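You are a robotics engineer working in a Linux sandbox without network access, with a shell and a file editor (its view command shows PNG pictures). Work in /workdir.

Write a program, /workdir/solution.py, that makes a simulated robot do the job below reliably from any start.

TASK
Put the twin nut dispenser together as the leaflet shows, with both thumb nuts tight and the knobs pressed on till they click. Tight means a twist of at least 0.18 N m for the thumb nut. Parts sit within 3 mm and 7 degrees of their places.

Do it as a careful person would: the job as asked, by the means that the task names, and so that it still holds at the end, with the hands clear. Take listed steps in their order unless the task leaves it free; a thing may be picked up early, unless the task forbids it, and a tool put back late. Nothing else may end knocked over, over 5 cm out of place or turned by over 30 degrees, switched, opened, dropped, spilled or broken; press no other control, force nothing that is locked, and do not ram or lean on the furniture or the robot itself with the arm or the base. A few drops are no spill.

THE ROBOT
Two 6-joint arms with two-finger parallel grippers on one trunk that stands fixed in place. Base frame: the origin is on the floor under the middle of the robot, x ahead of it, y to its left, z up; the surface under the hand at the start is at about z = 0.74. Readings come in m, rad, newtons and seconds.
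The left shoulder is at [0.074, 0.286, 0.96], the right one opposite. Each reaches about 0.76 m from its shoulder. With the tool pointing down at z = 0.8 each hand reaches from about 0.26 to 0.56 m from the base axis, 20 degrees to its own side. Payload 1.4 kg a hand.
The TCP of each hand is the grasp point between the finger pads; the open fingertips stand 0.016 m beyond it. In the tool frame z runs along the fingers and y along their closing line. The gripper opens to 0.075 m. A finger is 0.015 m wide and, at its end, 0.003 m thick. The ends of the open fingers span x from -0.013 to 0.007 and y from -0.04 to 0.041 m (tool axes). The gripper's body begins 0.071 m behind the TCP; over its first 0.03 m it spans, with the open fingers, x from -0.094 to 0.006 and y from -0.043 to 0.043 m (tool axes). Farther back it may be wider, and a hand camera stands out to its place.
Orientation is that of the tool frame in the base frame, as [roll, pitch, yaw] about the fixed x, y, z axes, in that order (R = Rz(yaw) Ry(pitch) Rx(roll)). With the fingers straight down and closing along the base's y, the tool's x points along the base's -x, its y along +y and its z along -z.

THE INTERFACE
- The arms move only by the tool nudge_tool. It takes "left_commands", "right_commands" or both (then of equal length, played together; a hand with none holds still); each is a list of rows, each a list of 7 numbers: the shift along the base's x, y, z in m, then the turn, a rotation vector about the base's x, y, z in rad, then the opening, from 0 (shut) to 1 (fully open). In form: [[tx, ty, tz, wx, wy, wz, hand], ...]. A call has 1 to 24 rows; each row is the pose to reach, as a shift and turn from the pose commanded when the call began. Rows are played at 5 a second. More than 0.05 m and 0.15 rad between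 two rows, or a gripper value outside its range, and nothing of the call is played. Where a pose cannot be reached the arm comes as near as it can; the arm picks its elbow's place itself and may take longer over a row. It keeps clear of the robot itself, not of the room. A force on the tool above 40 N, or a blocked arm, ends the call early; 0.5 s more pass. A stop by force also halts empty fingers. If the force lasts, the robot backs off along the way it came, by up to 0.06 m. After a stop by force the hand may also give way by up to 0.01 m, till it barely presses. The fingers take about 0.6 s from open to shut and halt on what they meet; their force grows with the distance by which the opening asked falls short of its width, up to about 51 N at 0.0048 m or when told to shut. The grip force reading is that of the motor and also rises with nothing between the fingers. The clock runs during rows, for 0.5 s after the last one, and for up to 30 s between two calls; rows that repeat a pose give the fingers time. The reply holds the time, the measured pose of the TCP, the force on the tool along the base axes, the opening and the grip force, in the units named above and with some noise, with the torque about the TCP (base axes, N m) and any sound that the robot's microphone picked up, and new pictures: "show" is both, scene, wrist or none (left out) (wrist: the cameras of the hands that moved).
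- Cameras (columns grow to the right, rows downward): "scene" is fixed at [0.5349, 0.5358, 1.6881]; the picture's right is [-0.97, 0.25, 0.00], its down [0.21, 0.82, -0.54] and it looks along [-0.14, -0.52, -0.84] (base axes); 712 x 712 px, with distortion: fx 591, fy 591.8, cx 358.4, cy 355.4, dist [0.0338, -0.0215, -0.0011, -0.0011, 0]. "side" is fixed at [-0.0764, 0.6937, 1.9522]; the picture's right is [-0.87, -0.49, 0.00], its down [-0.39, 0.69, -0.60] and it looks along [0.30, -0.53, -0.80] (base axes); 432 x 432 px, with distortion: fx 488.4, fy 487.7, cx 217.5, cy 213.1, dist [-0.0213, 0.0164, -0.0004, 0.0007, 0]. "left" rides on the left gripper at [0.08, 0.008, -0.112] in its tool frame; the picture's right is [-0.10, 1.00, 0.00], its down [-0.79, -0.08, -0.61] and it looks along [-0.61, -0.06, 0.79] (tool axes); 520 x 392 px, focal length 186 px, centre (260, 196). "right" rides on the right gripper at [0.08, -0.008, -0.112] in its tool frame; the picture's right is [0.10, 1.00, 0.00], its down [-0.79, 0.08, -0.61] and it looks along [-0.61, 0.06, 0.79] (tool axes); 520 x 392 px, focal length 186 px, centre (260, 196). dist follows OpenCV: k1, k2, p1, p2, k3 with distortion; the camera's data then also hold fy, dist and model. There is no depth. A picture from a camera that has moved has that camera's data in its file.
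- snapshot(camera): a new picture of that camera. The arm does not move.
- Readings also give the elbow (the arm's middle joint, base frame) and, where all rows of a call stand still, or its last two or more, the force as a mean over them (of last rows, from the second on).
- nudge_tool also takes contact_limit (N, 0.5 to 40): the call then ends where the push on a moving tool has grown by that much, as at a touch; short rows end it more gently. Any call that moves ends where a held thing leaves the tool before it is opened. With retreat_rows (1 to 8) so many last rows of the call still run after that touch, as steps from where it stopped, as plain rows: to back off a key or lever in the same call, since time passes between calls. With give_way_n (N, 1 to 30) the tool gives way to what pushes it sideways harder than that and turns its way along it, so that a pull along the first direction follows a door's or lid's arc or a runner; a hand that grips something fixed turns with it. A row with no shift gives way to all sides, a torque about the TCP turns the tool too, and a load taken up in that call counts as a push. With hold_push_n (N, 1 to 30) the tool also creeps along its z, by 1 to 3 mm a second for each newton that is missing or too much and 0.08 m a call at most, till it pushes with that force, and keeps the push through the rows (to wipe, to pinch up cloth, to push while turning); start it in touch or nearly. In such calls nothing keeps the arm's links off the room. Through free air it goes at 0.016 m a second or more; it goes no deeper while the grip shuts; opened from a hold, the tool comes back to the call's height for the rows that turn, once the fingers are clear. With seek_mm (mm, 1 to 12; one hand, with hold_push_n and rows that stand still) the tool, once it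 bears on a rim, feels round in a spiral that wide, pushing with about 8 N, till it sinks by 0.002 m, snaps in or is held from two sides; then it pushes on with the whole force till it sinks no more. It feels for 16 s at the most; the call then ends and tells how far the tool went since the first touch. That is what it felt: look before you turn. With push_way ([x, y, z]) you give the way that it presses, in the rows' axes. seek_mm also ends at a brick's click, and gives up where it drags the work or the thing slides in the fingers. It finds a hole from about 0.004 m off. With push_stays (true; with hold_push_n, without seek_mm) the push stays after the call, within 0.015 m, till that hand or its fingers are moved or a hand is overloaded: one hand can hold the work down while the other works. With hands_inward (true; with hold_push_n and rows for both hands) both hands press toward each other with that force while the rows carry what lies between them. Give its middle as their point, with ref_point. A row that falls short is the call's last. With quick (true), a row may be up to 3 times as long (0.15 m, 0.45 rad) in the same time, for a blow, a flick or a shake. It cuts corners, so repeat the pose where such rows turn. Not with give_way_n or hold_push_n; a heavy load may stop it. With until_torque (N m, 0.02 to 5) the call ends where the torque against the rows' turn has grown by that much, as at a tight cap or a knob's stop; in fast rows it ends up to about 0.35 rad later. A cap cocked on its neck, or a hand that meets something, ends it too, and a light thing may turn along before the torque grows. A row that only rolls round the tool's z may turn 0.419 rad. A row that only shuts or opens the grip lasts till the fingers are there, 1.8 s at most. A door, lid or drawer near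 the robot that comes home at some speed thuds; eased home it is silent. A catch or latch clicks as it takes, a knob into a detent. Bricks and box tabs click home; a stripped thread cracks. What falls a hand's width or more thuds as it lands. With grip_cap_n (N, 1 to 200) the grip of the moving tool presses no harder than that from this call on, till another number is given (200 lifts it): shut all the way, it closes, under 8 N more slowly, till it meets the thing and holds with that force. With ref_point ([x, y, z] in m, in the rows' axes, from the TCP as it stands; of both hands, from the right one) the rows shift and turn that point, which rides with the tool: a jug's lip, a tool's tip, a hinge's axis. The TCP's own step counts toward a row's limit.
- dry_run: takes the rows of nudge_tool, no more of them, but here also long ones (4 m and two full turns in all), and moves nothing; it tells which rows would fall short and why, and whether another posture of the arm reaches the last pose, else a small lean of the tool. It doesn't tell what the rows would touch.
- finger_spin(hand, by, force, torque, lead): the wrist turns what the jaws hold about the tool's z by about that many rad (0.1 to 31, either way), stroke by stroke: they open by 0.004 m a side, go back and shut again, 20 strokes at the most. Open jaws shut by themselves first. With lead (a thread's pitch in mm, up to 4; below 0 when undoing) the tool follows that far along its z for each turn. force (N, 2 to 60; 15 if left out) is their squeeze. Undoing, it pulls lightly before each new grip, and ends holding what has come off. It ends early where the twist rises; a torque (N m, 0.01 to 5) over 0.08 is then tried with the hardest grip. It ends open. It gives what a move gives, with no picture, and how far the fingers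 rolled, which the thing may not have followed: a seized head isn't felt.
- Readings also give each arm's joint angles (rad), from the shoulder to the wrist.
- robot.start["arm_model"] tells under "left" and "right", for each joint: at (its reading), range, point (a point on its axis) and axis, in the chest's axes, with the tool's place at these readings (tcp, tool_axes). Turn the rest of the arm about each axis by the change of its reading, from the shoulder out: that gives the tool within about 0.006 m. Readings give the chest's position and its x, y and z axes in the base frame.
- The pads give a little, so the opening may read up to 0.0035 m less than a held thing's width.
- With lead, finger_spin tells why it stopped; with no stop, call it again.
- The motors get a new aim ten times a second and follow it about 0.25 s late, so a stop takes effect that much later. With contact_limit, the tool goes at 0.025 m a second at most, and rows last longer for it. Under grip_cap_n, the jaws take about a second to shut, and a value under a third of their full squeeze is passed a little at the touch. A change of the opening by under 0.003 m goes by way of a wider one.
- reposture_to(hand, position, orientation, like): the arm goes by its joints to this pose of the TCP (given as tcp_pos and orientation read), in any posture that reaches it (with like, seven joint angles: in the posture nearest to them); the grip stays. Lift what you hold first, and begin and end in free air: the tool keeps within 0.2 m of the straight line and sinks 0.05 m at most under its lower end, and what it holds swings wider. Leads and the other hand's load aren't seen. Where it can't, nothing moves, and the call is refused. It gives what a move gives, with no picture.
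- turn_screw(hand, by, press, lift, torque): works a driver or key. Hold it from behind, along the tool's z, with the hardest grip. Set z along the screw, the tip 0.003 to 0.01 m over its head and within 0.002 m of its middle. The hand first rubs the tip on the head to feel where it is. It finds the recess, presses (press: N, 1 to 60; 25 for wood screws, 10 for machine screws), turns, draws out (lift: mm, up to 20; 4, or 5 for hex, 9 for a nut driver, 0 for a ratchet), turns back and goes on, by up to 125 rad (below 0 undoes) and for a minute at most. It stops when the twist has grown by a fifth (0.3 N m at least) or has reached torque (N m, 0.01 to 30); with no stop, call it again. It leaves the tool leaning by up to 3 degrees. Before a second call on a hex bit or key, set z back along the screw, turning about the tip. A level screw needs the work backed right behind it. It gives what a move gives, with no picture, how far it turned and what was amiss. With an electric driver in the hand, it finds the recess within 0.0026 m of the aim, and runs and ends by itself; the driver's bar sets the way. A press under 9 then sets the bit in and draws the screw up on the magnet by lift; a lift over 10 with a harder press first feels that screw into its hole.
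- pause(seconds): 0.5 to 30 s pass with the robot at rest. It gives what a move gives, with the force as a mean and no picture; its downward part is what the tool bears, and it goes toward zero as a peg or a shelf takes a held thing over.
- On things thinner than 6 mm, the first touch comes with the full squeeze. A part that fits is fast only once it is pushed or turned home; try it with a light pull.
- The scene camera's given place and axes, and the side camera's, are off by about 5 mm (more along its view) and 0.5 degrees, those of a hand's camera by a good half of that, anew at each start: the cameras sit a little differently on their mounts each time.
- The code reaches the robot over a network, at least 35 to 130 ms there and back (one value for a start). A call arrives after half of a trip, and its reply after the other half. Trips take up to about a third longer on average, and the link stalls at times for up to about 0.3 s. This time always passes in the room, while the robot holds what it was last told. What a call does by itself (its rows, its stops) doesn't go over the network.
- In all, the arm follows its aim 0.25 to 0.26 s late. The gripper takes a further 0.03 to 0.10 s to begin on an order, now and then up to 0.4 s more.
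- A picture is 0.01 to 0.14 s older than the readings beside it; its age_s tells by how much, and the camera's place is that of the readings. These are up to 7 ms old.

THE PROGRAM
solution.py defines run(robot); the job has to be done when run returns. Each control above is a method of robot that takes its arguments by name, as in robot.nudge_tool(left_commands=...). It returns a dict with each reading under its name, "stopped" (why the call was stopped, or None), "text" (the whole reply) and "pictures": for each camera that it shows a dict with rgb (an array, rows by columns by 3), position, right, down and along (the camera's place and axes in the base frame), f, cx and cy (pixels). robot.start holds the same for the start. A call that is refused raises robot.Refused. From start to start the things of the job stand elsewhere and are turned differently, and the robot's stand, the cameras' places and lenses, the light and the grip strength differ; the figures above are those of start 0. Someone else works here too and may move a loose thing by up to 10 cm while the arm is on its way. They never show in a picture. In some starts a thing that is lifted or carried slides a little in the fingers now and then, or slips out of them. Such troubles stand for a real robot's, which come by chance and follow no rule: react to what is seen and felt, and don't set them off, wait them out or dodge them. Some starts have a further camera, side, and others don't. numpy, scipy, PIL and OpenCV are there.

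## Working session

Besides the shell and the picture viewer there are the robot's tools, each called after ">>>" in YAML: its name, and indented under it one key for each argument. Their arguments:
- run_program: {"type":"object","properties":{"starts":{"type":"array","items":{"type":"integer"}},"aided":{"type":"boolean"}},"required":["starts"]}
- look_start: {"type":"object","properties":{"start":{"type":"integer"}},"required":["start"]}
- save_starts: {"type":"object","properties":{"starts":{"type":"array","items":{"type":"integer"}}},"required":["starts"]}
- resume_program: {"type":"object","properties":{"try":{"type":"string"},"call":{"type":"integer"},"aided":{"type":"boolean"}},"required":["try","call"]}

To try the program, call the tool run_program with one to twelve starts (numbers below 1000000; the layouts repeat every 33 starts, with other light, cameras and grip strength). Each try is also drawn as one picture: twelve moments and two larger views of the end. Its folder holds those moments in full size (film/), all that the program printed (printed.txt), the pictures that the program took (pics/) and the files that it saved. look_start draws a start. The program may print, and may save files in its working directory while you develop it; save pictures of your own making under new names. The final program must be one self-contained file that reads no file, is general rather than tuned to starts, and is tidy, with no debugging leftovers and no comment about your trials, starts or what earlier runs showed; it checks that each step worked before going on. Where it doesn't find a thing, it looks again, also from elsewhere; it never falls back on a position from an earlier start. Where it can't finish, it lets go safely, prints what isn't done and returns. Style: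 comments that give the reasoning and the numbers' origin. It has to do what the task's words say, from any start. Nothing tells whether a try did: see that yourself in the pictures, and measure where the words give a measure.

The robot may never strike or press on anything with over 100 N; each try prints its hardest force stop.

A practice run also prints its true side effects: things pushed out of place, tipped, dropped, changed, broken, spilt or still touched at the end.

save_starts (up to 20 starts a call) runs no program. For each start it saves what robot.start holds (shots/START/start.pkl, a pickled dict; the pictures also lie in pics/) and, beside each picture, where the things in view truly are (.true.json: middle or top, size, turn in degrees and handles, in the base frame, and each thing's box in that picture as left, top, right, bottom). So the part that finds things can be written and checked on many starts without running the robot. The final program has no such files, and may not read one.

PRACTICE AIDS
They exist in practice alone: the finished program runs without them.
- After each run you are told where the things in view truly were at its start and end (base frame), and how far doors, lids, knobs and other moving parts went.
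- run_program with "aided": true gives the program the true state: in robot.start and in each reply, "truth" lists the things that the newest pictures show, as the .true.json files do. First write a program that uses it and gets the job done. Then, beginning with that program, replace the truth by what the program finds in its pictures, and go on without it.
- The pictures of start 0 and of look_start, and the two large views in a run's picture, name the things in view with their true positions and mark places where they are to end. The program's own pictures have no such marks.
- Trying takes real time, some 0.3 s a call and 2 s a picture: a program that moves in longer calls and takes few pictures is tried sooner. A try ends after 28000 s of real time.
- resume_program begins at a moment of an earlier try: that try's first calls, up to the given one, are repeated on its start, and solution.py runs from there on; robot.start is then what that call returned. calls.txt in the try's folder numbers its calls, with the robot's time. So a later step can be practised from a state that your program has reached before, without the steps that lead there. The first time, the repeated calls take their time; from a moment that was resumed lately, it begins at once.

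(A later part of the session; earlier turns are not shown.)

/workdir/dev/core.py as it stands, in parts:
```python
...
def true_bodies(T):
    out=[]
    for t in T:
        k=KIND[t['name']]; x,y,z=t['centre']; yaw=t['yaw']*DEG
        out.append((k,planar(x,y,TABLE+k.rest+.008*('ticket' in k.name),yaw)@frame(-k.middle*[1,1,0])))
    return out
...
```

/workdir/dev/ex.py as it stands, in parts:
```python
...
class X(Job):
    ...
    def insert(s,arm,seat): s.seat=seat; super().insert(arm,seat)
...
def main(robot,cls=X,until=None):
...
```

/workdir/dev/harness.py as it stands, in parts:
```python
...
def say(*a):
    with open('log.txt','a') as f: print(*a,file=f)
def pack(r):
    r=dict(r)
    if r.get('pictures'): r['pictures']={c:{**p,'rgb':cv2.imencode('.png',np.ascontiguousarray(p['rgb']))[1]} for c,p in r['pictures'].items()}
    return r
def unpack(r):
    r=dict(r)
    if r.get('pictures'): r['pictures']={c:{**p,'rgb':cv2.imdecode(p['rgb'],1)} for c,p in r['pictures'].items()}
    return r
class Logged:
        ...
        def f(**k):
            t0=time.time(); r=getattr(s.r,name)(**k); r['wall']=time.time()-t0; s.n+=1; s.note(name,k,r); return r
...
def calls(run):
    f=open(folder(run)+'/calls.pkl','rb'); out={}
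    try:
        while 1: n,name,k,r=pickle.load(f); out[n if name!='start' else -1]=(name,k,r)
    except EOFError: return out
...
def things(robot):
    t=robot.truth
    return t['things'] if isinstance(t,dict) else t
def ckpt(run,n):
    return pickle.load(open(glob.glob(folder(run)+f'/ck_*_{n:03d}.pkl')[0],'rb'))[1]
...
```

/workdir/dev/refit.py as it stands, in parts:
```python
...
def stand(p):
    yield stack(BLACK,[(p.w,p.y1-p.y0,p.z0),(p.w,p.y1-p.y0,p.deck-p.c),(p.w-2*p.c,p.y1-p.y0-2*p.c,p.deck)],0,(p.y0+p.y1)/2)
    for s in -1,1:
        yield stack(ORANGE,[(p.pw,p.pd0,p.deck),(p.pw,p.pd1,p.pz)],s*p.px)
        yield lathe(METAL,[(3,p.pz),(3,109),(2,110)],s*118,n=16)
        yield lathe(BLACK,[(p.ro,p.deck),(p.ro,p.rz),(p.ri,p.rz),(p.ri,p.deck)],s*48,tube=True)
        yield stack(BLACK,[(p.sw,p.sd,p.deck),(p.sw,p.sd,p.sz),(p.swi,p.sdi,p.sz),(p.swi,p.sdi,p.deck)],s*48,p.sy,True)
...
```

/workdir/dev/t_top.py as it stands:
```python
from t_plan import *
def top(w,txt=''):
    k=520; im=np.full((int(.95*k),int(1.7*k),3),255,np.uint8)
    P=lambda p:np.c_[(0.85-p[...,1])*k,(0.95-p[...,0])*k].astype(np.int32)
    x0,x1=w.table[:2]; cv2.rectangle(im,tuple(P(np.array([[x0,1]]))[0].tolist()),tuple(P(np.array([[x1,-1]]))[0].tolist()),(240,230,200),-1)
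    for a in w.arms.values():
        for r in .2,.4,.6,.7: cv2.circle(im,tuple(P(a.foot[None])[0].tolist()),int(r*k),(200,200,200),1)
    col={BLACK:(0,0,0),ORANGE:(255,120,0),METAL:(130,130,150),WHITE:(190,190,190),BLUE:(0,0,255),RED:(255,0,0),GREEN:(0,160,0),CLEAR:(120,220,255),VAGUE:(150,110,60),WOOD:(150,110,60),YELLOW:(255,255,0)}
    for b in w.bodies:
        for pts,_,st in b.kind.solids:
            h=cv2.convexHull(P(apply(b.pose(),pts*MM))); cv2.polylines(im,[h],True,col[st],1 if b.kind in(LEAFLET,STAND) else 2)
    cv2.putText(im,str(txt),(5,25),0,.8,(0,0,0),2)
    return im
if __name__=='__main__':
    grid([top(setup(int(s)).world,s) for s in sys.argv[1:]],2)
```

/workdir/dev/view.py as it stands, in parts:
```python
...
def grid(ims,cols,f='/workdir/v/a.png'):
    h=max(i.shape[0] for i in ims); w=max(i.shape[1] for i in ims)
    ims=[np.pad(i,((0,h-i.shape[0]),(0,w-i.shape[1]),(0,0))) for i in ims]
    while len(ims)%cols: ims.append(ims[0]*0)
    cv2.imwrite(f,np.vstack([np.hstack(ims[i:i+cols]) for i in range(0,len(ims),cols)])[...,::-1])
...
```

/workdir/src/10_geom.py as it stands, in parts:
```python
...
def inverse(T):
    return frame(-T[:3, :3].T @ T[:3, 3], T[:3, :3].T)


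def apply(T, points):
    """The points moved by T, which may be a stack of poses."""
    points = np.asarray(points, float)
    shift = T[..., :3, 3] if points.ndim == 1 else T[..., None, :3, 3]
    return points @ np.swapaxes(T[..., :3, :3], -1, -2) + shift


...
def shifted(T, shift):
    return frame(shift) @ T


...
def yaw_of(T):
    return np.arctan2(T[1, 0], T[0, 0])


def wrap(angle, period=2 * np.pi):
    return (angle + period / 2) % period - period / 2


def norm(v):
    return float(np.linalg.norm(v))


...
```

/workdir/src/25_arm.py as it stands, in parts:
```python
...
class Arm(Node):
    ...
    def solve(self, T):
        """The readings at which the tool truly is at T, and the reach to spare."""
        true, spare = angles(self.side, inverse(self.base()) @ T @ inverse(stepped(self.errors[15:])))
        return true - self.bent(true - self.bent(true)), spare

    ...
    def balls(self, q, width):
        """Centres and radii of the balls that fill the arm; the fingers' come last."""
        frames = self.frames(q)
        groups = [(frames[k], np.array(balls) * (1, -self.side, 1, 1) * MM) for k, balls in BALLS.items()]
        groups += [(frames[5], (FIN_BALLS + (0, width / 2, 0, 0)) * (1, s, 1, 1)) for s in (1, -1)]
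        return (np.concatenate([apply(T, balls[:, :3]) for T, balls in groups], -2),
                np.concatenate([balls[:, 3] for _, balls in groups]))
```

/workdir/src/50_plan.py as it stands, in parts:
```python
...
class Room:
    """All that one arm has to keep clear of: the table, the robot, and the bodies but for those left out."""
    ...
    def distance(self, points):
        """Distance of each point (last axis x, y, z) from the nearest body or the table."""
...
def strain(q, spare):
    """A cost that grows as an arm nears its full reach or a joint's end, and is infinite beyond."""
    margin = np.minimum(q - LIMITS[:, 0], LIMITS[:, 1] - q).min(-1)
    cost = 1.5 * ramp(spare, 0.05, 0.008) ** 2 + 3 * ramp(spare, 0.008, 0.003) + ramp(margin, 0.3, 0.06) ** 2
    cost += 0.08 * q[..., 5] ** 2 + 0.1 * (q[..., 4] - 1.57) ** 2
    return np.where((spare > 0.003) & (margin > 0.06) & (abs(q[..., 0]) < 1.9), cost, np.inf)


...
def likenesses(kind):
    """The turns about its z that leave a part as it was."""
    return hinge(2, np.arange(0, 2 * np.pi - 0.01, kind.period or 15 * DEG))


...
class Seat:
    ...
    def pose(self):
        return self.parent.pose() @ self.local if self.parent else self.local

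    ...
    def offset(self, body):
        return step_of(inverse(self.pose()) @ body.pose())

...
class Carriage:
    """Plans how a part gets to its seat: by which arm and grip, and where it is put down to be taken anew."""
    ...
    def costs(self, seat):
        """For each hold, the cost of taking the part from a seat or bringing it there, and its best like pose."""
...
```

View /workdir/v/a.png

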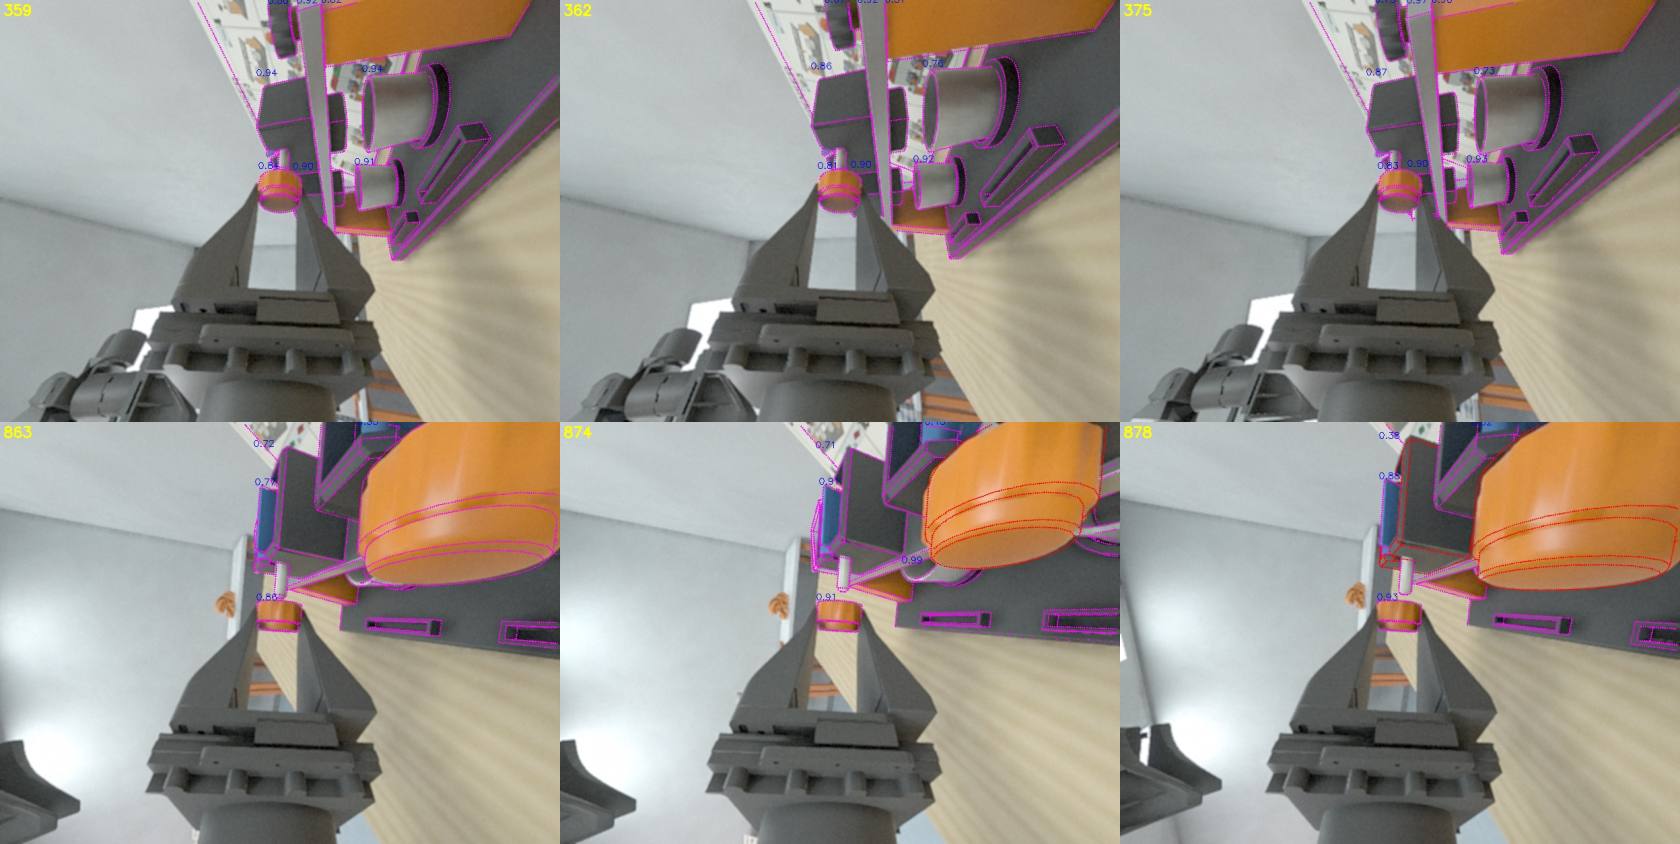

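```bash
cd /workdir/runs && for f in 027_*/log.txt; do echo $f; awk '/pick knob/{printf "\n %s%s:",$3,$5} /== /{k=($2=="knob")} k&&/ enter /{printf " | %s e[%s %s %s %s %s]",$1,$4,$5,$6,$7,$8} k&&/RUB/{printf " R"} k&&/ press /{printf " %s %s %s %s F%s%s",($3=="True"?"OK":"--"),$4,$5,$6,$10,$11}' $f | sed 's/\[\[/[/g'; echo; done
```

```text
027_start12/log.txt

 left24: | 795 e[0.5 -1.3 7.5 1.5 -0.3] OK [-1.7 -2.8 -4.8 F[-4.2,1.7,
 right48: | 814 e[2.0 1.7 8.2 -1.5 -0.0] R -- [3.8 4.2 4.8 F[-9.8,-4.8, | 826 e[3.0 -0.1 8.3 -2.2 -0.4] R -- [5.2 3.4 4.3 F[-10.1,-6.5, | 836 e[2.0 0.4 6.5 -2.3 1.2] -- [8.5 -5.7 -13.1 F[-9.5,-2.1, R | 852 e[3.1 -5.9 2.0 -2.6 0.8] -- [9.1 -6.1 -12.3 F[-9.6,-2.5, | 866 e[0.5 -2.2 6.9 -1.7 1.9] -- [9.1 -4.9 -11.1 F[-9.2,-4.0, | 883 e[-0.0 4.0 8.8 -0.6 -1.1] R -- [0.3 3.5 5.4 F[-6.6,-3.8,
 right30: R | 902 e[3.8 -1.0 9.3 -1.7 0.5] | 907 e[-0.2 -1.2 7.5 -1.9 2.6] OK [1.1 -4.8 -3.9 F[-4.9,-2.5,
027_start17/log.txt

 right48: R | 433 e[2.5 -6.0 4.8 2.4 -1.0] -- [6.2 -4.0 -11.3 F[-6.7,-1.9, | 447 e[-0.9 -4.9 7.8 0.0 0.9] OK [0.8 -4.4 -7.0 F[-4.1,-2.9,
 left48:
 right42: | 477 e[-0.0 -1.3 9.1 3.3 -1.6] -- [5.8 -5.0 -12.2 F[-9.8,-2.0, | 491 e[0.6 -2.1 7.8 4.0 0.2] -- [4.6 -4.3 -12.0 F[-9.1,-2.3, | 506 e[-1.0 -1.6 7.8 6.4 1.0] -- [5.3 -2.4 -12.3 F[-9.1,-2.2, | 521 e[1.1 1.0 8.8 -1.0 0.4] OK [0.2 -2.5 -7.1 F[-4.6,-1.8,
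027_start18/log.txt

027_start19/log.txt

 left18:
 right24: | 364 e[-0.1 -0.7 8.1 3.5 1.2] -- [5.5 2.1 -12.7 F[-8.8,-5.3, | 381 e[0.7 -0.5 7.8 1.9 1.8] -- [4.9 2.8 -12.5 F[-9.7,-6.9, | 395 e[0.1 1.3 8.5 2.6 1.6] -- [4.3 2.8 -11.9 F[-10.0,-5.5, | 411 e[0.6 1.0 8.2 3.3 1.4] -- [4.2 4.3 -12.5 F[-10.6,-7.1, | 426 e[0.7 -1.5 8.8 1.3 1.5] -- [4.2 3.8 -11.1 F[-11.2,-6.6, | 444 e[0.6 2.8 8.5 3.5 0.8] -- [3.6 3.9 -10.7 F[-11.4,-6.3,
 right30: | 470 e[-0.4 -1.2 8.6 4.4 -1.5] -- [7.0 -0.4 -11.2 F[-10.6,-5.5, | 486 e[-0.1 -2.8 5.2 4.5 0.8] -- [5.8 -2.5 -12.8 F[-10.9,-6.1, | 503 e[-0.0 -2.5 5.3 7.3 -0.2] -- [7.6 -1.3 -11.4 F[-9.9,-5.9, | 519 e[1.0 -0.8 8.6 -2.3 1.8] -- [5.1 -1.2 -11.0 F[-9.9,-5.4, | 535 e[0.2 -4.1 8.3 3.2 0.7] -- [5.0 -2.1 -12.1 F[-10.6,-6.5, R | 554 e[0.4 1.9 7.8 8.0 0.3] R -- [2.1 2.1 5.1 F[-6.9,-6.4,
 right36: R | 577 e[1.6 -3.8 7.2 6.0 0.5] -- [5.9 -0.2 -11.5 F[-10.6,-6.2, | 594 e[0.6 -6.6 8.0 0.3 -0.5] -- [6.0 -2.3 -12.9 F[-9.4,-7.5, | 611 e[0.0 -3.5 8.1 5.4 1.4] -- [6.2 -0.4 -11.8 F[-9.6,-7.6, | 627 e[0.2 -4.6 8.4 2.3 0.2] -- [6.4 -1.5 -12.3 F[-10.5,-6.7, R | 645 e[0.6 -6.1 8.8 3.6 0.2] -- [6.8 -0.8 -11.9 F[-9.8,-6.4, R | 666 e[1.3 -2.7 7.0 6.5 1.2] R -- [2.2 -0.6 5.3 F[-8.0,-7.6,
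 right42: R | 688 e[-0.1 -6.0 7.5 5.7 0.8] -- [4.9 -2.4 -8.8 F[-9.1,-5.3, R | 710 e[0.4 -6.2 8.0 4.7 1.9] -- [6.2 -3.1 -12.6 F[-10.3,-4.5, R | 729 e[3.6 -5.1 5.5 2.5 -1.0] -- [7.1 -2.0 -11.4 F[-10.3,-7.0, R | 749 e[0.6 -6.0 6.9 2.1 -0.5] -- [6.4 -2.2 -11.7 F[-10.6,-7.1, | 770 e[1.6 -6.4 9.0 3.3 -0.7] -- [6.5 -3.0 -11.8 F[-10.3,-6.2, | 783 e[0.0 -2.8 7.9 -3.4 0.1] -- [10.2 -5.5 -12.6 F[-8.4,-2.9,
 right48: R | 811 e[0.6 -7.0 6.0 0.1 -0.0] -- [7.0 -4.5 -12.1 F[-10.8,-5.0, | 826 e[0.2 -6.5 8.5 2.3 0.5] -- [6.3 -4.0 -12.3 F[-10.4,-4.2, | 845 e[-0.2 -3.6 8.5 -1.8 -0.4] OK [0.2 -7.5 -6.4 F[-5.1,-4.5,
 right48: | 865 e[-0.8 -3.9 8.5 3.1 -1.4] -- [7.7 -4.7 -11.4 F[-10.3,-10.2, | 881 e[-0.5 -5.4 9.0 5.3 1.1] -- [8.0 -7.7 -11.9 F[-10.2,-7.2, | 902 e[-0.9 -2.7 8.8 2.8 0.3] -- [6.8 -4.2 -11.0 F[-9.8,-10.6, | 920 e[-0.8 -4.5 8.2 -1.4 -1.6] -- [8.7 -4.7 -12.1 F[-10.4,-11.0, | 939 e[-0.4 -7.5 8.5 1.1 1.3] -- [6.4 -5.8 -11.8 F[-11.1,-8.5, | 954 e[-1.1 -3.9 7.4 4.4 1.3] -- [4.9 -5.0 -11.5 F[-11.4,-8.0,
 right42: R | 983 e[3.5 -4.3 6.5 4.7 0.1] -- [6.2 -6.3 -11.3 F[-11.3,-7.5, | 999 e[-1.0 -5.5 8.0 2.9 -0.8] R -- [2.7 -11.2 -0.3 F[-10.0,-7.0, | 1015 e[0.4 -2.3 9.0 6.3 -0.8] -- [6.3 -2.6 -11.2 F[-11.5,-9.0, R | 1034 e[1.2 -5.9 6.2 6.5 0.1] R -- [5.4 -3.6 -14.7 F[-12.1,-9.0, | 1055 e[-1.2 -5.7 8.6 2.2 -0.7] R -- [6.6 -1.9 -11.4 F[-10.9,-10.4, R | 1074 e[2.8 -4.5 4.3 4.5 0.4] -- [7.1 -4.3 -12.8 F[-11.7,-9.9,
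 right48: | 1096 e[-0.7 -4.8 8.1 4.9 1.5] -- [5.1 -1.1 -11.1 F[-10.9,-10.7, | 1111 e[-0.7 -6.7 6.3 3.2 1.7] -- [3.3 -5.2 -11.3 F[-7.3,-6.9, | 1126 e[-1.0 -2.5 9.0 6.7 0.2] -- [5.4 -3.9 -12.3 F[-11.4,-9.4, R | 1142 e[1.6 -8.6 3.2 4.8 0.0] -- [7.0 -6.4 -13.0 F[-11.0,-9.1, | 1157 e[-0.7 -7.6 6.7 1.7 1.5] OK [0.6 -6.3 -7.2 F[-7.6,-8.3,
027_start20/log.txt

 right36: | 285 e[-0.7 -1.9 7.5 -2.4 -0.9] -- [0.0 -9.2 -11.5 F[-6.2,-1.2, | 299 e[-1.0 -2.6 7.4 -0.9 -0.2] -- [3.0 -8.4 -12.1 F[-8.3,-4.4, | 315 e[-1.6 -0.1 7.4 2.1 -0.2] OK [-2.4 -1.9 -5.8 F[-5.8,-4.6,
 left18:
 right36: | 345 e[-1.0 0.3 7.9 0.1 -0.5] OK [0.6 -5.6 -8.5 F[-2.5,-1.5,
027_start23/log.txt

027_start29/log.txt

 left-18: | 279 e[1.3 -1.0 7.2 0.4 0.5] OK [-1.0 0.7 -5.2 F[-3.8,-0.6,
 left24:
 right42: | 305 e[-0.9 -0.5 7.3 0.3 -0.8] -- [4.9 -4.9 -11.2 F[-5.7,-5.0, | 318 e[-0.5 -0.7 7.8 -0.3 -0.4] -- [6.1 -1.8 -11.1 F[-5.8,-4.1, | 332 e[-0.6 0.2 7.3 1.7 0.0] -- [4.8 -0.2 -11.3 F[-6.2,-5.8, | 345 e[-0.4 -0.8 7.0 2.1 0.5] -- [2.9 -2.2 -11.2 F[-3.4,-5.1, | 357 e[-0.4 -3.2 7.6 1.1 0.9] R -- [4.7 -6.9 -11.1 F[-5.6,-1.6, R | 373 e[4.3 1.6 8.5 6.2 -0.1] R -- [3.3 2.6 8.3 F[-6.2,-5.5,
 right36: R | 393 e[-0.9 -3.7 1.4 0.2 0.4] -- [5.4 -6.4 -13.9 F[-9.0,-3.4, | 409 e[-0.0 -0.9 7.3 0.6 0.1] -- [5.8 -3.5 -11.4 F[-9.3,-5.9, R | 425 e[1.8 -0.4 5.1 1.3 0.4] R -- [2.1 1.2 4.6 F[-5.0,-5.0, | 437 e[-0.5 0.4 7.8 1.2 0.5] OK [1.0 -1.7 -6.9 F[-5.6,-6.4,
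027_start3/log.txt

 left24: | 263 e[-0.4 0.2 8.8 1.5 -0.2] OK [-0.6 -3.1 -6.2 F[-4.6,1.5,
 right30: | 283 e[-0.9 -1.4 6.7 1.8 0.2] -- [5.1 -5.5 -11.5 F[-9.6,-3.1, | 296 e[5.2 -0.5 8.7 -1.4 0.8] R -- [6.9 0.9 5.0 F[-6.9,-2.7, | 308 e[-0.8 -1.1 7.8 4.6 -0.3] OK [1.9 -3.2 -4.7 F[-5.5,-1.2,
027_start30/log.txt

 left30: | 528 e[1.2 -1.1 5.5 1.5 1.7] OK [1.6 -2.3 -3.0 F[-3.4,1.2,
 right36: | 559 e[1.7 -0.8 7.7 2.0 -2.0] -- [6.9 -4.5 -12.6 F[-9.0,-3.6, | 573 e[1.4 -0.0 8.7 -1.5 2.2] R -- [3.5 -3.8 4.6 F[-7.6,-1.5, | 584 e[-1.2 -0.6 9.1 5.9 -0.5] -- [6.3 -3.3 -12.6 F[-8.6,-4.2, | 599 e[2.9 1.4 8.8 -1.3 1.8] R OK [-0.4 -3.0 -6.5 F[-7.8,-3.1,
027_start7/log.txt

 left48:
 left48:
 left48: | 465 e[1.1 1.0 8.6 2.5 1.2] R -- [-0.5 1.3 5.4 F[-4.8,2.3, R | 475 e[1.2 -6.6 -3.0 1.0 -1.0] OK [0.5 -5.8 -6.1 F[-5.0,5.1,
 right-18: | 498 e[-1.6 2.2 5.2 1.4 0.2] -- [-3.3 5.8 -11.6 F[-9.3,0.7, | 510 e[0.3 -0.4 6.2 0.8 -0.9] -- [-3.3 5.5 -12.5 F[-9.2,-0.1, | 523 e[-0.8 -1.5 8.1 -0.1 -0.7] R -- [-2.2 2.5 4.6 F[-7.5,-0.9, | 531 e[-1.4 -1.5 7.9 1.1 -0.7] R -- [-2.0 1.6 4.5 F[-8.2,-0.5, | 541 e[-1.1 -5.2 7.7 1.1 -0.2] R -- [0.8 -9.5 4.1 F[-6.9,-0.4, | 550 e[-1.2 0.9 6.3 1.6 -1.0] OK [0.2 -0.9 -5.6 F[-8.0,-1.3,
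```

```bash
cd /workdir && cat > dev/x_knob.py <<'EOF'
from ex import *
def facts(s):
    T=things(s.robot); S=[t for t in T if t['name']=='dispenser stand'][0]
    if not hasattr(s,'TS0'): s.TS0=true_bodies([S])[0][1]
    out=[]
    for t in T:
        p=apply(inverse(s.TS0),t['centre'])*1e3
        if t['name']=='dispenser stand' or (t['name'] in('wheel housing','paddle wheel','wheel knob') and abs(p[0]-s.side*48)<25 and p[2]>60):
            out.append('%s %s y%.0f t%s'%(t['name'].split()[-1][:4],f(p),wrap(t['yaw']*DEG-yaw_of(s.TS0),np.pi)/DEG,t['tilt']))
    return ' | '.join(out)
class E(X):
    pressing=False; limit=2
    def play(s,arm,c,openings=None,**k):
        if s.pressing: k['show']='both'
        super().play(arm,c,openings,**k)
        if s.pressing:
            say('   ',s.robot.n,'P',f(s.seat.offset(arm.held)*U),s.reply[arm.name+'_wrist_force'],facts(s))
    def enter(s,arm,seat,*a):
        s.side=np.sign(apply(inverse(s.world.stand.pose()),seat.pose()[:3,3])[0]); s.pressing=True
        return super().enter(arm,seat,*a)
    def press(s,arm,seat,*a):
        r=super().press(arm,seat,*a); s.pressing=False; s.limit-=1
        if r or not s.limit: raise KeyboardInterrupt
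        return r
    def finish(s): pass
EOF
cat > solution.py <<'EOF'
import sys; sys.path.insert(0,'/workdir/dev')
from x_knob import *
def run(robot): main(robot,E)
EOF
ls runs/027_start19/ck_* | sed -n 14,20p; python3 - <<'EOF'
import sys; sys.path.insert(0,'/workdir/dev')
from harness import *
C=calls('027_19'); print(C[362][2]['truth'])
EOF
```

```text
runs/027_start19/ck_2177.2_0.3576_0.2169_1233.pkl
runs/027_start19/ck_2207.6_0.5017_0.2167_1249.pkl
runs/027_start19/ck_221.5_0.5385_0.2176_100.pkl
runs/027_start19/ck_2248.9_0.4726_0.2165_1271.pkl
runs/027_start19/ck_251.1_0.5005_0.2175_116.pkl
runs/027_start19/ck_34.9_0.4030_0.2208_009.pkl
runs/027_start19/ck_391.1_0.5215_0.2173_164.pkl
[{'name': 'dispenser stand', 'centre': [0.521, 0.27, 0.795], 'size': [0.27, 0.113, 0.11], 'yaw': -82.0, 'tilt': 0, 'foot_top_z': [0.74, 0.85]}, {'name': 'bridge plate', 'centre': [0.533, 0.271, 0.833], 'size': [0.262, 0.054, 0.01], 'yaw': -82.0, 'tilt': 0, 'foot_top_z': [0.828, 0.838]}, {'name': 'catch cup', 'centre': [0.54, 0.223, 0.777], 'size': [0.054, 0.054, 0.042], 'yaw': 27.0, 'tilt': 0, 'foot_top_z': [0.756, 0.798]}, {'name': 'wheel housing', 'centre': [0.527, 0.319, 0.846], 'size': [0.058, 0.048, 0.063], 'yaw': 98.0, 'tilt': 0, 'foot_top_z': [0.815, 0.878]}, {'name': 'paddle wheel', 'centre': [0.532, 0.222, 0.864], 'size': [0.04, 0.036, 0.072], 'yaw': -82.0, 'tilt': 90, 'foot_top_z': [0.844, 0.884]}, {'name': 'hopper', 'centre': [0.474, -0.017, 0.794], 'size': [0.086, 0.055, 0.108], 'yaw': -36.0, 'tilt': 0, 'foot_top_z': [0.74, 0.848]}, {'name': 'red hopper lid', 'centre': [0.643, 0.626, 0.754], 'size': [0.088, 0.057, 0.028], 'yaw': 41.0, 'tilt': 0, 'foot_top_z': [0.74, 0.768]}, {'name': 'red price ticket', 'centre': [0.584, -0.024, 0.769], 'size': [0.054, 0.004, 0.042], 'yaw':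 -69.0, 'tilt': 0, 'foot_top_z': [0.748, 0.79]}, {'name': 'catch cup', 'centre': [0.525, 0.32, 0.777], 'size': [0.054, 0.054, 0.042], 'yaw': -48.0, 'tilt': 0, 'foot_top_z': [0.756, 0.798]}, {'name': 'wheel housing', 'centre': [0.539, 0.224, 0.846], 'size': [0.058, 0.048, 0.063], 'yaw': -82.0, 'tilt': 0, 'foot_top_z': [0.815, 0.878]}, {'name': 'paddle wheel', 'centre': [0.52, 0.319, 0.864], 'size': [0.04, 0.036, 0.072], 'yaw': -82.0, 'tilt': 90, 'foot_top_z': [0.841, 0.886]}, {'name': 'hopper', 'centre': [0.563, 0.496, 0.794], 'size': [0.086, 0.055, 0.108], 'yaw': -149.0, 'tilt': 0, 'foot_top_z': [0.74, 0.848]}, {'name': 'green hopper lid', 'centre': [0.357, -0.057, 0.754], 'size': [0.088, 0.057, 0.028], 'yaw': -47.0, 'tilt': 0, 'foot_top_z': [0.74, 0.768]}, {'name': 'green price ticket', 'centre': [0.554, 0.056, 0.769], 'size': [0.054, 0.004, 0.042], 'yaw': -69.0, 'tilt': 0, 'foot_top_z': [0.748, 0.79]}, {'name': 'thumb nut', 'centre': [0.517, 0.389, 0.846], 'size': [0.026, 0.026, 0.016], 'yaw': -101.0, 'tilt': 0, 'foot_top_z': [0.838, 0.854]}, {'name': 'wheel knob', 'centre': [0.48, 0.216, 0.864], 'size': [0.03, 0.03, 0.018], 'yaw': 100.0, 'tilt': 91, 'foot_top_z': [0.842, 0.885]}]
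```

>>> resume_program:
  try: "027_start19"
  call: 352
  aided: true

```text
start 19: the program ran to its end; ended at 865 s after 37 calls; force stops 0; side effects: nd knob0 is still touched; picture: runs/028_start19/film.png
truly, at the start (base frame, m): dispenser stand middle [0.522, 0.27, 0.795], turned -82.0 degrees; bridge plate middle [0.399, 0.326, 0.745], turned -91.0 degrees; catch cup middle [0.426, 0.737, 0.761], turned 79.0 degrees; wheel housing middle [0.314, 0.349, 0.771], turned 176.0 degrees; paddle wheel middle [0.519, 0.595, 0.758], turned -87.0 degrees; hopper middle [0.345, 0.581, 0.794], turned 38.0 degrees; red hopper lid middle [0.69, 0.666, 0.754], turned 42.0 degrees; red price ticket middle [0.584, -0.024, 0.769], turned -69.0 degrees; catch cup middle [0.297, 0.147, 0.761], turned -86.0 degrees; wheel housing middle [0.669, -0.089, 0.771], turned 160.0 degrees; paddle wheel middle [0.328, 0.041, 0.758], turned -77.0 degrees; hopper middle [0.537, -0.145, 0.794], turned 134.0 degrees; green hopper lid middle [0.357, -0.057, 0.754], turned -47.0 degrees; green price ticket middle [0.554, 0.056, 0.769], turned -69.0 degrees; thumb nut middle [0.459, 0.526, 0.748], turned -26.0 degrees; wheel knob middle [0.323, 0.476, 0.749], turned -163.0 degrees
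truly, at the end (base frame, m): dispenser stand middle [0.522, 0.27, 0.795], turned -82.0 degrees; bridge plate middle [0.534, 0.271, 0.833], turned -82.0 degrees; catch cup middle [0.541, 0.223, 0.777], turned 27.0 degrees; wheel housing middle [0.528, 0.319, 0.847], turned 98.0 degrees; paddle wheel middle [0.538, 0.225, 0.868], turned -84.0 degrees; hopper middle [0.474, -0.017, 0.794], turned -36.0 degrees; red hopper lid middle [0.643, 0.626, 0.754], turned 41.0 degrees; red price ticket middle [0.584, -0.024, 0.769], turned -69.0 degrees; catch cup middle [0.525, 0.32, 0.778], turned -48.0 degrees; wheel housing middle [0.543, 0.225, 0.85], turned -82.0 degrees; paddle wheel middle [0.521, 0.319, 0.864], turned -82.0 degrees; hopper middle [0.563, 0.496, 0.794], turned -149.0 degrees; green hopper lid middle [0.357, -0.057, 0.754], turned -47.0 degrees; green price ticket middle [0.554, 0.056, 0.769], turned -69.0 degrees; thumb nut middle [0.518, 0.389, 0.846], turned -101.0 degrees; wheel knob middle [0.508, 0.221, 0.871], turned 100.0 degrees
restore /workdir/runs/027_start19/ck_804.8_0.2773_0.2187_352.pkl 804.8_0.2773_0.2185
until | placed 9 | t 865 wall 233 cpu 7 MB 207 | []
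```

```bash
cd /workdir && cat runs/028_start19/log.txt; cd dev; python3 - <<'EOF'
from harness import *
C=calls('028_19'); ks=sorted(k for k in C if k>0)
print(ks)
ims=[]
for n in ks[11:23:2]:
    r=unpack(C[n][2])
    if 'right' in r.get('pictures',{}):
        im=r['pictures']['right']['rgb'][90:230,190:330]; im=up(im,3.5,.6); cv2.putText(im,str(n),(5,22),0,.7,(255,255,0),2); ims.append(im)
grid(ims,3)
EOF
```

```text
== knob call 0 t 804.8 cpu 1
  pick knob right tilt 24 w 28.5 at [0.278 0.038 0.749] trust 0.84
    354 look knob 0.93  e-t(abs) [-0.8 4.4 0.0]
    356 steer 1 from 3.2 [1.6 -1.2 -0.4 -0.2 0.5 0.2]
    358 look knob 0.87  e-t [2.2 0.5 2.1] tilt 1
    width 27.6 in hand [1.6 0.1 -0.0 0.2 1.7 0.0]
    359 look knob 0.84 wheel -1.00 off [1.2 -5.5 25.8 -1.2 -0.6 -0.5] e-t [0.5 0.1 -0.8] tilt 91
    361 steer 1 from 5.7 [0.0 0.8 17.7 0.9 0.4 0.6]
    362 look knob 0.80 wheel -1.00 off [-1.4 1.8 19.1 1.1 0.6 0.4] e-t [0.3 -0.3 -0.5] tilt 91
    364 steer 2 from 2.7 [-0.5 0.9 18.5 1.1 0.1 1.9]
    365 P [0.1 -0.1 8.3 3.4 0.9 1.4] [-0.8, -1.7, 0.5] stan [0.0 -11.6 55.0] y0 t0 | whee [48.2 -6.3 124.0] y-1 t89 | hous [48.2 0.8 106.0] y0 t0 | knob [49.3 -48.8 125.0] y4 t92
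    365 enter True [0.1 -0.1 8.3 3.4 0.9 1.4]
    366 P [3.3 -1.8 2.2 3.1 0.8 1.4] [-2.4, -3.7, 1.3] stan [0.0 -11.6 55.0] y0 t0 | whee [49.1 -7.4 126.0] y1 t86 | hous [49.2 0.7 106.0] y1 t0 | knob [51.1 -43.0 128.0] y3 t92
    367 P [1.8 -2.3 -1.3 3.4 1.2 2.0] [-2.7, -4.2, 2.3] stan [0.0 -11.6 55.0] y0 t0 | whee [49.2 -6.4 125.0] y2 t88 | hous [49.2 0.7 107.0] y1 t1 | knob [50.6 -39.9 127.0] y4 t91
    368 P [1.8 -2.1 -2.9 3.5 1.3 2.1] [-4.1, -3.7, 3.0] stan [0.0 -11.6 55.0] y0 t0 | whee [49.3 -5.4 126.0] y2 t87 | hous [49.2 0.7 108.0] y1 t3 | knob [50.8 -37.9 127.0] y4 t91
    369 P [2.4 -0.5 -4.5 3.5 1.2 2.1] [-4.8, -4.3, 2.3] stan [0.0 -11.6 55.0] y0 t0 | whee [48.5 -4.3 126.0] y0 t86 | hous [48.2 0.8 108.0] y0 t4 | knob [49.0 -36.7 128.0] y4 t91
    370 P [3.3 1.1 -5.9 3.5 1.2 2.1] [-5.7, -3.8, 3.2] stan [0.0 -11.6 55.0] y0 t0 | whee [47.6 -3.1 127.0] y-1 t85 | hous [48.3 1.8 109.0] y0 t6 | knob [48.1 -35.5 129.0] y4 t91
    371 P [3.6 1.8 -7.0 3.4 1.2 2.1] [-6.5, -6.1, 3.4] stan [0.0 -11.6 55.0] y0 t0 | whee [47.8 -2.2 127.0] y-1 t84 | hous [48.3 1.8 109.0] y0 t6 | knob [47.3 -34.4 130.0] y4 t91
    372 P [3.8 1.5 -8.8 3.2 1.0 2.0] [-8.7, -7.7, 3.7] stan [0.1 -10.6 55.0] y0 t0 | whee [47.8 -2.2 127.0] y-1 t84 | hous [48.5 2.8 109.0] y0 t7 | knob [47.6 -32.4 130.0] y4 t91
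    373 P [3.9 1.5 -9.0 3.1 1.0 1.9] [-9.1, -7.6, 2.4] stan [0.1 -10.6 55.0] y0 t0 | whee [47.8 -2.2 127.0] y-1 t83 | hous [48.5 2.8 109.0] y0 t7 | knob [47.6 -32.4 131.0] y4 t91
    374 P [4.6 1.5 -9.8 2.9 1.0 1.9] [-8.5, -4.2, 2.1] stan [0.1 -10.6 55.0] y0 t0 | whee [46.9 -1.0 128.0] y-1 t83 | hous [48.5 2.8 109.0] y0 t7 | knob [47.6 -32.4 131.0] y3 t91
    375 P [5.2 0.9 -11.9 2.7 0.8 1.9] [-9.3, -6.8, 3.0] stan [0.3 -9.6 56.0] y0 t1 | whee [47.1 -0.0 128.0] y-1 t83 | hous [47.6 3.9 110.0] y0 t8 | knob [46.9 -30.3 132.0] y3 t91
    375 press False [5.2 0.9 -11.9 2.7 0.8 1.9] [-9.3, -6.8, 3.0]
    376 look knob 0.82 wheel -1.00 off [-4.1 -5.8 22.8 1.5 1.2 3.2] e-t [-0.3 -0.5 -0.3] tilt 91
    378 steer 1 from 3.3 [1.0 -1.1 16.3 -0.5 0.5 0.2]
    379 look knob 0.91 wheel -1.00 off [2.2 -0.8 15.9 -0.7 0.4 0.5] e-t [-1.0 0.1 0.1] tilt 91
    380 steer 1 from 2.8 [-0.0 -1.6 15.1 -0.7 1.7 -1.7]
    381 P [0.8 -1.0 8.2 1.4 2.0 -1.4] [-1.9, -1.3, 0.9] stan [0.0 -11.6 55.0] y0 t0 | whee [48.2 -6.3 124.0] y1 t89 | hous [48.2 0.8 106.0] y1 t0 | knob [49.2 -49.8 125.0] y3 t91
    381 enter True [0.8 -1.0 8.2 1.4 2.0 -1.4]
    382 P [3.5 -2.1 1.8 1.2 1.9 -1.5] [-3.6, -4.5, 1.9] stan [0.0 -11.6 55.0] y0 t0 | whee [49.1 -7.4 126.0] y1 t86 | hous [49.2 0.7 107.0] y1 t0 | knob [51.1 -43.0 128.0] y3 t91
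    383 P [2.1 -2.5 -2.7 1.3 2.2 -1.1] [-2.6, -4.5, 2.9] stan [0.0 -11.6 55.0] y0 t0 | whee [49.2 -6.4 125.0] y2 t88 | hous [48.2 0.8 107.0] y1 t1 | knob [50.7 -38.9 127.0] y4 t91
    384 P [2.7 -1.0 -5.1 1.2 2.2 -1.1] [-3.5, -4.4, 2.4] stan [0.0 -11.6 55.0] y0 t0 | whee [48.5 -4.3 126.0] y0 t87 | hous [48.3 1.8 108.0] y0 t4 | knob [50.0 -36.8 128.0] y3 t91
    385 P [4.2 1.1 -6.8 1.3 2.1 -1.2] [-5.7, -4.5, 2.6] stan [0.0 -11.6 55.0] y0 t0 | whee [47.8 -2.2 127.0] y-2 t84 | hous [48.3 1.8 109.0] y0 t6 | knob [48.3 -34.5 130.0] y3 t91
    386 P [3.9 2.1 -8.2 1.3 2.2 -1.1] [-4.9, -5.7, 3.1] stan [0.0 -11.6 55.0] y0 t0 | whee [47.8 -2.2 127.0] y-2 t84 | hous [48.3 1.8 109.0] y0 t6 | knob [47.4 -33.4 130.0] y3 t91
    387 P [4.1 2.5 -9.5 1.1 1.9 -1.4] [-8.4, -9.0, 3.4] stan [0.1 -10.6 55.0] y0 t0 | whee [46.8 -2.0 128.0] y-2 t83 | hous [48.5 2.8 109.0] y0 t7 | knob [47.6 -32.4 131.0] y3 t91
    388 P [4.1 2.8 -9.5 1.1 1.9 -1.4] [-9.0, -8.0, 3.1] stan [0.1 -10.6 55.0] y0 t0 | whee [46.8 -2.0 128.0] y-2 t83 | hous [47.5 2.9 109.0] y0 t7 | knob [46.6 -32.3 131.0] y3 t91
    389 P [4.7 2.4 -11.1 0.8 1.7 -1.6] [-9.0, -6.8, 2.7] stan [0.1 -10.6 55.0] y0 t1 | whee [46.9 -1.0 128.0] y-2 t83 | hous [47.6 3.9 110.0] y0 t7 | knob [46.7 -31.3 131.0] y2 t91
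    389 press False [4.7 2.4 -11.1 0.8 1.7 -1.6] [-9.0, -6.8, 2.7]
until
  end dispenser stand [0.0 -11.6 55.0] yaw 0 tilt 1
  end bridge plate [0.7 0.4 93.0] yaw 0 tilt 1
  end catch cup [49.2 0.7 37.0] yaw 109 tilt 1
  end wheel housing [-47.7 1.2 107.0] yaw -180 tilt 1
  end paddle wheel [46.8 -2.0 128.0] yaw -2 tilt 83
  end hopper [277.5 -99.1 54.0] yaw 46 tilt 0
  end red hopper lid [-335.7 157.8 14.0] yaw 123 tilt 0
  end red price ticket [299.8 8.9 29.0] yaw 13 tilt 0
  end catch cup [-49.1 -1.7 38.0] yaw 34 tilt 1
  end wheel housing [47.5 2.9 110.0] yaw 0 tilt 7
  end paddle wheel [-48.7 -5.8 124.0] yaw 0 tilt 89
  end hopper [-218.1 60.5 54.0] yaw -67 tilt 0
  end green hopper lid [300.9 -220.5 14.0] yaw 35 tilt 0
  end green price ticket [216.4 -9.7 29.0] yaw 13 tilt 0
  end thumb nut [-118.4 1.0 106.0] yaw -19 tilt 1
  end wheel knob [46.6 -32.3 131.0] yaw -178 tilt 91
[353, 354, 355, 356, 357, 358, 359, 360, 361, 362, 363, 364, 365, 366, 367, 368, 369, 370, 371, 372, 373, 374, 375, 376, 377, 378, 379, 380, 381, 382, 383, 384, 385, 386, 387, 388, 389]
```

View /workdir/v/a.png

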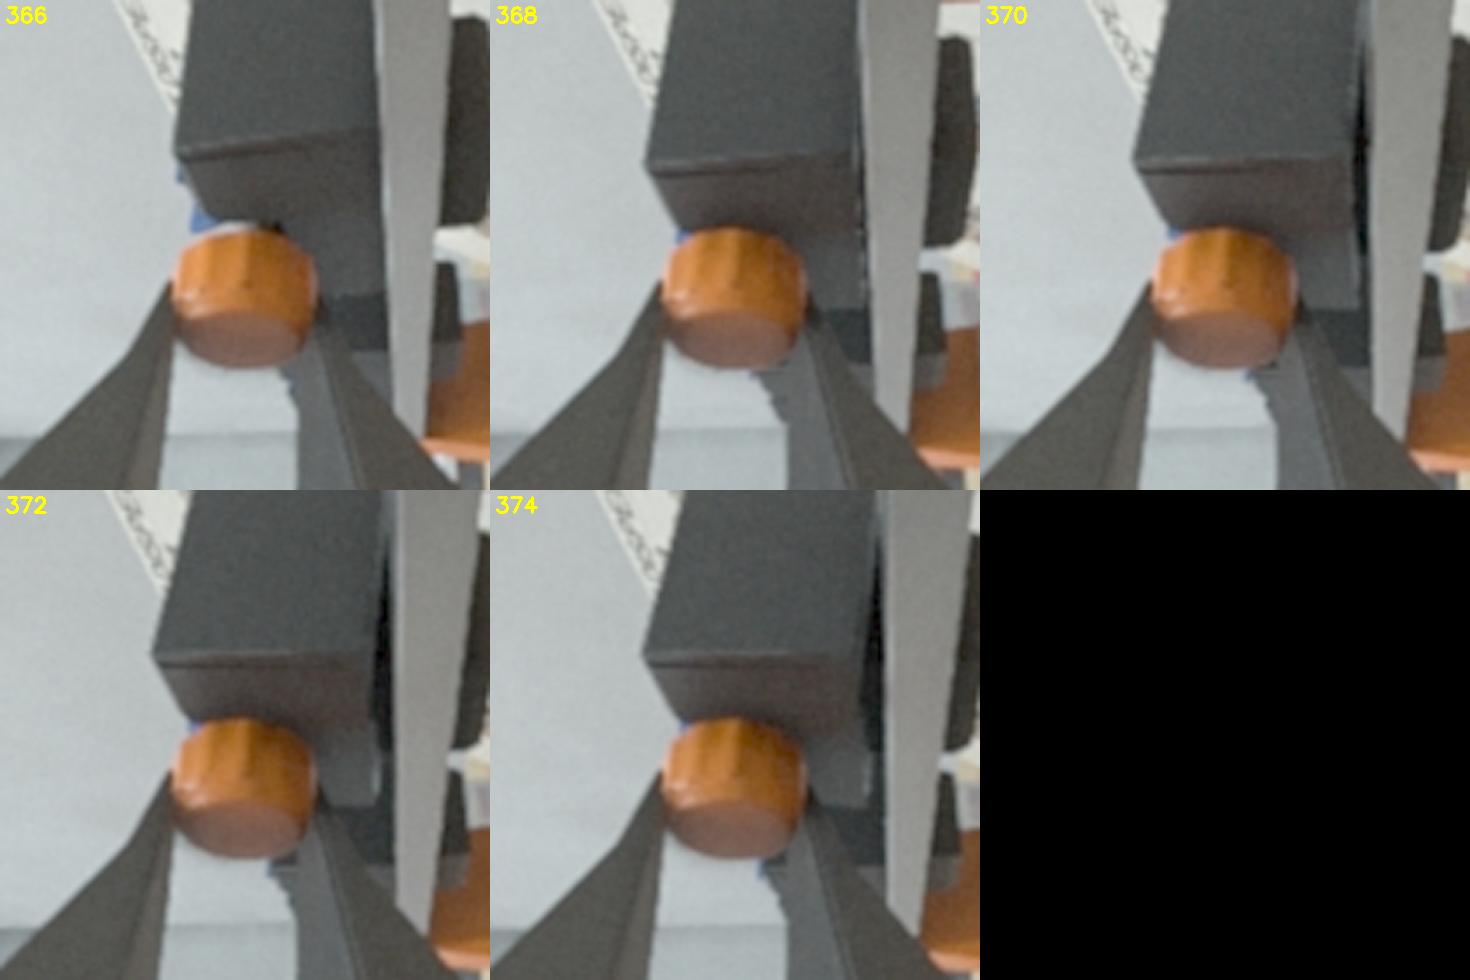

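```bash
cd /workdir/dev && cat > /tmp/a.py <<'EOF'
import sys; sys.path.insert(0,'/workdir/dev')
from harness import *
from t_top import top
ims=[]
for run,n in ('027_23',36),('027_18',41):
    d=ckpt(run,n); w=d['world']; b=w.of(PLATE)[0]; print(b.pose()[:3,3],b.trust,w.table,[(a.errors[:6]*[1e3,1e3,1e3,57,57,57],a.errors[6:12]*57,a.errors[12:15]) for a in w.arms.values()])
    plan=Carriage(w,b); print(plan.taking); print(plan.costs(d['steps'][1][0])[0])
    for arm in w.arms.values():
        room=Room(w,arm,[b],other_arm=False)
        for g in GRIPS[PLATE][:4]:
            for L in likenesses(PLATE):
                T=b.pose()@L@g.T; Ts=np.array([T,shifted(T,.035*EZ)]); q,sp=arm.solve(Ts)
                if np.isfinite(strain(q,sp)).all() or 1:
                    c,r=arm.balls(q,g.opening); fr=[]
                    box=TRUNK[0].reshape(3,2)*MM; gap=np.maximum(abs(c-box.mean(1))-np.diff(box)[:,0]/2,0); deck=(np.linalg.norm(gap,axis=2)-.01-r)
                    print(arm.name,g.tilt,q[0].round(2),strain(q,sp).round(1),'room',(room.distance(c)-r).min(1).round(3),'deck',deck.min(1).round(3),deck.argmin(1))
    ims.append(top(w,run))
grid(ims,2)
EOF
python3 /tmp/a.py
```

```text
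[ 0.283 -0.057  0.74 ] 0.9178420463255879 [ 0.215  0.8   -0.865  0.555] [(array([ 0.214,  2.176,  0.252, -0.03 , -0.733, -0.053]), array([ 0.347,  1.347, -1.142,  0.356,  0.453, -1.862]), array([-0.004, -0.009,  0.047])), (array([ 7.029,  1.208, -0.851, -0.294, -0.762, -0.136]), array([-0.41 ,  1.043, -0.49 ,  2.124, -0.337,  1.126]), array([-0.004, -0.006,  0.085]))]
[0.763 0.8     inf   inf   inf   inf   inf   inf   inf   inf   inf 0.733 0.769   inf   inf   inf   inf   inf   inf   inf   inf   inf]
[  inf   inf   inf   inf   inf   inf 0.906 0.199 0.07  0.076 0.081   inf   inf 2.474 0.41  0.019 0.022 0.024 0.027 0.03  0.033 0.037]
left -6 [ 1.14  0.72  1.79  0.58  1.65 -1.97] [1.1 1.1] room [0.003 0.038] deck [0.001 0.003] [15 15]
left -6 [0.9  0.96 1.33 0.91 1.47 0.93] [0.1 0.1] room [0.003 0.038] deck [0.022 0.044] [18 18]
left 0 [ 1.1   0.74  1.73  0.67  1.55 -2.01] [inf inf] room [0.002 0.037] deck [0.011 0.014] [15 15]
left 0 [0.93 0.89 1.44 0.81 1.55 0.96] [0.1 0.1] room [0.002 0.037] deck [0.006 0.029] [18 18]
left 6 [ 1.06  0.77  1.65  0.77  1.46 -2.05] [inf inf] room [0.003 0.038] deck [0.021 0.027] [15 15]
left 6 [0.96 0.83 1.54 0.71 1.64 0.99] [0.1 0.1] room [0.003 0.038] deck [-0.009  0.014] [18 18]
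left 12 [ 1.02  0.81  1.57  0.87  1.37 -2.1 ] [inf inf] room [0.003 0.038] deck [0.032 0.04 ] [15 15]
left 12 [1.   0.78 1.63 0.62 1.73 1.02] [0.1 0.1] room [0.003 0.038] deck [-0.021  0.   ] [18 18]
right -6 [ 1.01  0.43  2.3   0.31  1.65 -2.15] [inf inf] room [0.003 0.038] deck [0.001 0.003] [13 13]
right -6 [0.73 0.67 1.89 0.62 1.5  0.7 ] [0. 0.] room [0.003 0.038] deck [0.022 0.044] [18 18]
right 0 [ 0.96  0.46  2.24  0.41  1.56 -2.2 ] [inf inf] room [0.002 0.037] deck [0.011 0.014] [13 13]
right 0 [0.76 0.6  1.98 0.52 1.57 0.74] [0. 0.] room [0.002 0.037] deck [0.006 0.029] [18 18]
right 6 [ 0.91  0.49  2.16  0.52  1.48 -2.26] [inf inf] room [0.003 0.038] deck [0.021 0.027] [13 13]
right 6 [0.8  0.54 2.07 0.41 1.64 0.77] [0. 0.] room [0.003 0.038] deck [-0.009  0.014] [18 18]
right 12 [ 0.87  0.53  2.08  0.64  1.4  -2.31] [inf inf] room [0.003 0.038] deck [0.032 0.04 ] [13 13]
right 12 [0.84 0.48 2.16 0.31 1.72 0.81] [0.1 0.1] room [0.003 0.038] deck [-0.021  0.   ] [18 18]
[0.268 0.006 0.74 ] 0.764847693573305 [ 0.16   0.745 -1.1    0.57 ] [(array([-9.11 , -5.831,  1.125,  0.042, -0.641,  0.012]), array([ 0.03 ,  0.638, -0.274, -2.318, -0.399,  0.554]), array([ 0.014, -0.012,  0.05 ])), (array([-4.667, -8.92 ,  1.176,  0.008, -1.029, -0.123]), array([-0.504,  1.109,  0.076, -1.264, -1.561,  0.704]), array([ 0.004, -0.005,  0.043]))]
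[0.788   inf   inf   inf   inf   inf   inf   inf   inf   inf   inf 0.793   inf   inf   inf   inf   inf   inf   inf   inf   inf   inf]
[  inf   inf 1.442 0.461 0.146 0.1   0.11  0.123 0.136 0.151 0.167   inf   inf   inf 0.661 0.019 0.009 0.01  0.011 0.013 0.014 0.016]
left -6 [ 1.08  0.55  2.12  0.45  1.66 -2.07] [inf inf] room [0.002 0.037] deck [-0.014 -0.012] [13 13]
left -6 [0.8  0.77 1.7  0.78 1.49 0.8 ] [0.1 0.1] room [0.002 0.036] deck [0.008 0.035] [18 18]
left 0 [ 1.03  0.57  2.06  0.55  1.57 -2.12] [inf inf] room [0.002 0.037] deck [-0.005  0.001] [13 13]
left 0 [0.84 0.71 1.8  0.67 1.57 0.83] [0.1 0.1] room [0.002 0.037] deck [-0.008  0.021] [18 18]
left 6 [ 0.98  0.59  1.99  0.65  1.48 -2.16] [inf inf] room [0.002 0.037] deck [0.006 0.014] [13 13]
left 6 [0.87 0.65 1.89 0.57 1.65 0.87] [0.1 0.1] room [0.002 0.037] deck [-0.023  0.009] [18 18]
left 12 [ 0.94  0.63  1.91  0.76  1.4  -2.22] [inf inf] room [0.003 0.038] deck [0.017 0.027] [13 13]
left 12 [0.91 0.6  1.97 0.48 1.73 0.9 ] [0.1 0.1] room [0.003 0.038] deck [-0.031 -0.001] [18 18]
right -6 [ 1.13  0.61  2.    0.5   1.67 -2.04] [inf inf] room [0.002 0.037] deck [-0.014 -0.012] [15 15]
right -6 [0.87 0.82 1.6  0.8  1.51 0.84] [0.1 0.1] room [0.002 0.036] deck [0.008 0.035] [18 18]
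right 0 [ 1.09  0.63  1.94  0.6   1.58 -2.09] [inf inf] room [0.002 0.037] deck [-0.005  0.001] [15 15]
right 0 [0.91 0.76 1.69 0.7  1.59 0.87] [0.1 0.1] room [0.002 0.037] deck [-0.008  0.021] [18 18]
right 6 [ 1.04  0.65  1.86  0.7   1.49 -2.13] [inf inf] room [0.002 0.037] deck [0.006 0.014] [15 15]
right 6 [0.94 0.7  1.78 0.6  1.68 0.91] [0.1 0.1] room [0.002 0.037] deck [-0.023  0.009] [18 18]
right 12 [ 1.    0.69  1.78  0.8   1.41 -2.19] [inf inf] room [0.003 0.038] deck [0.017 0.027] [15 15]
right 12 [0.98 0.65 1.86 0.51 1.76 0.94] [0.1 0.1] room [0.003 0.038] deck [-0.031 -0.001] [18 18]
```

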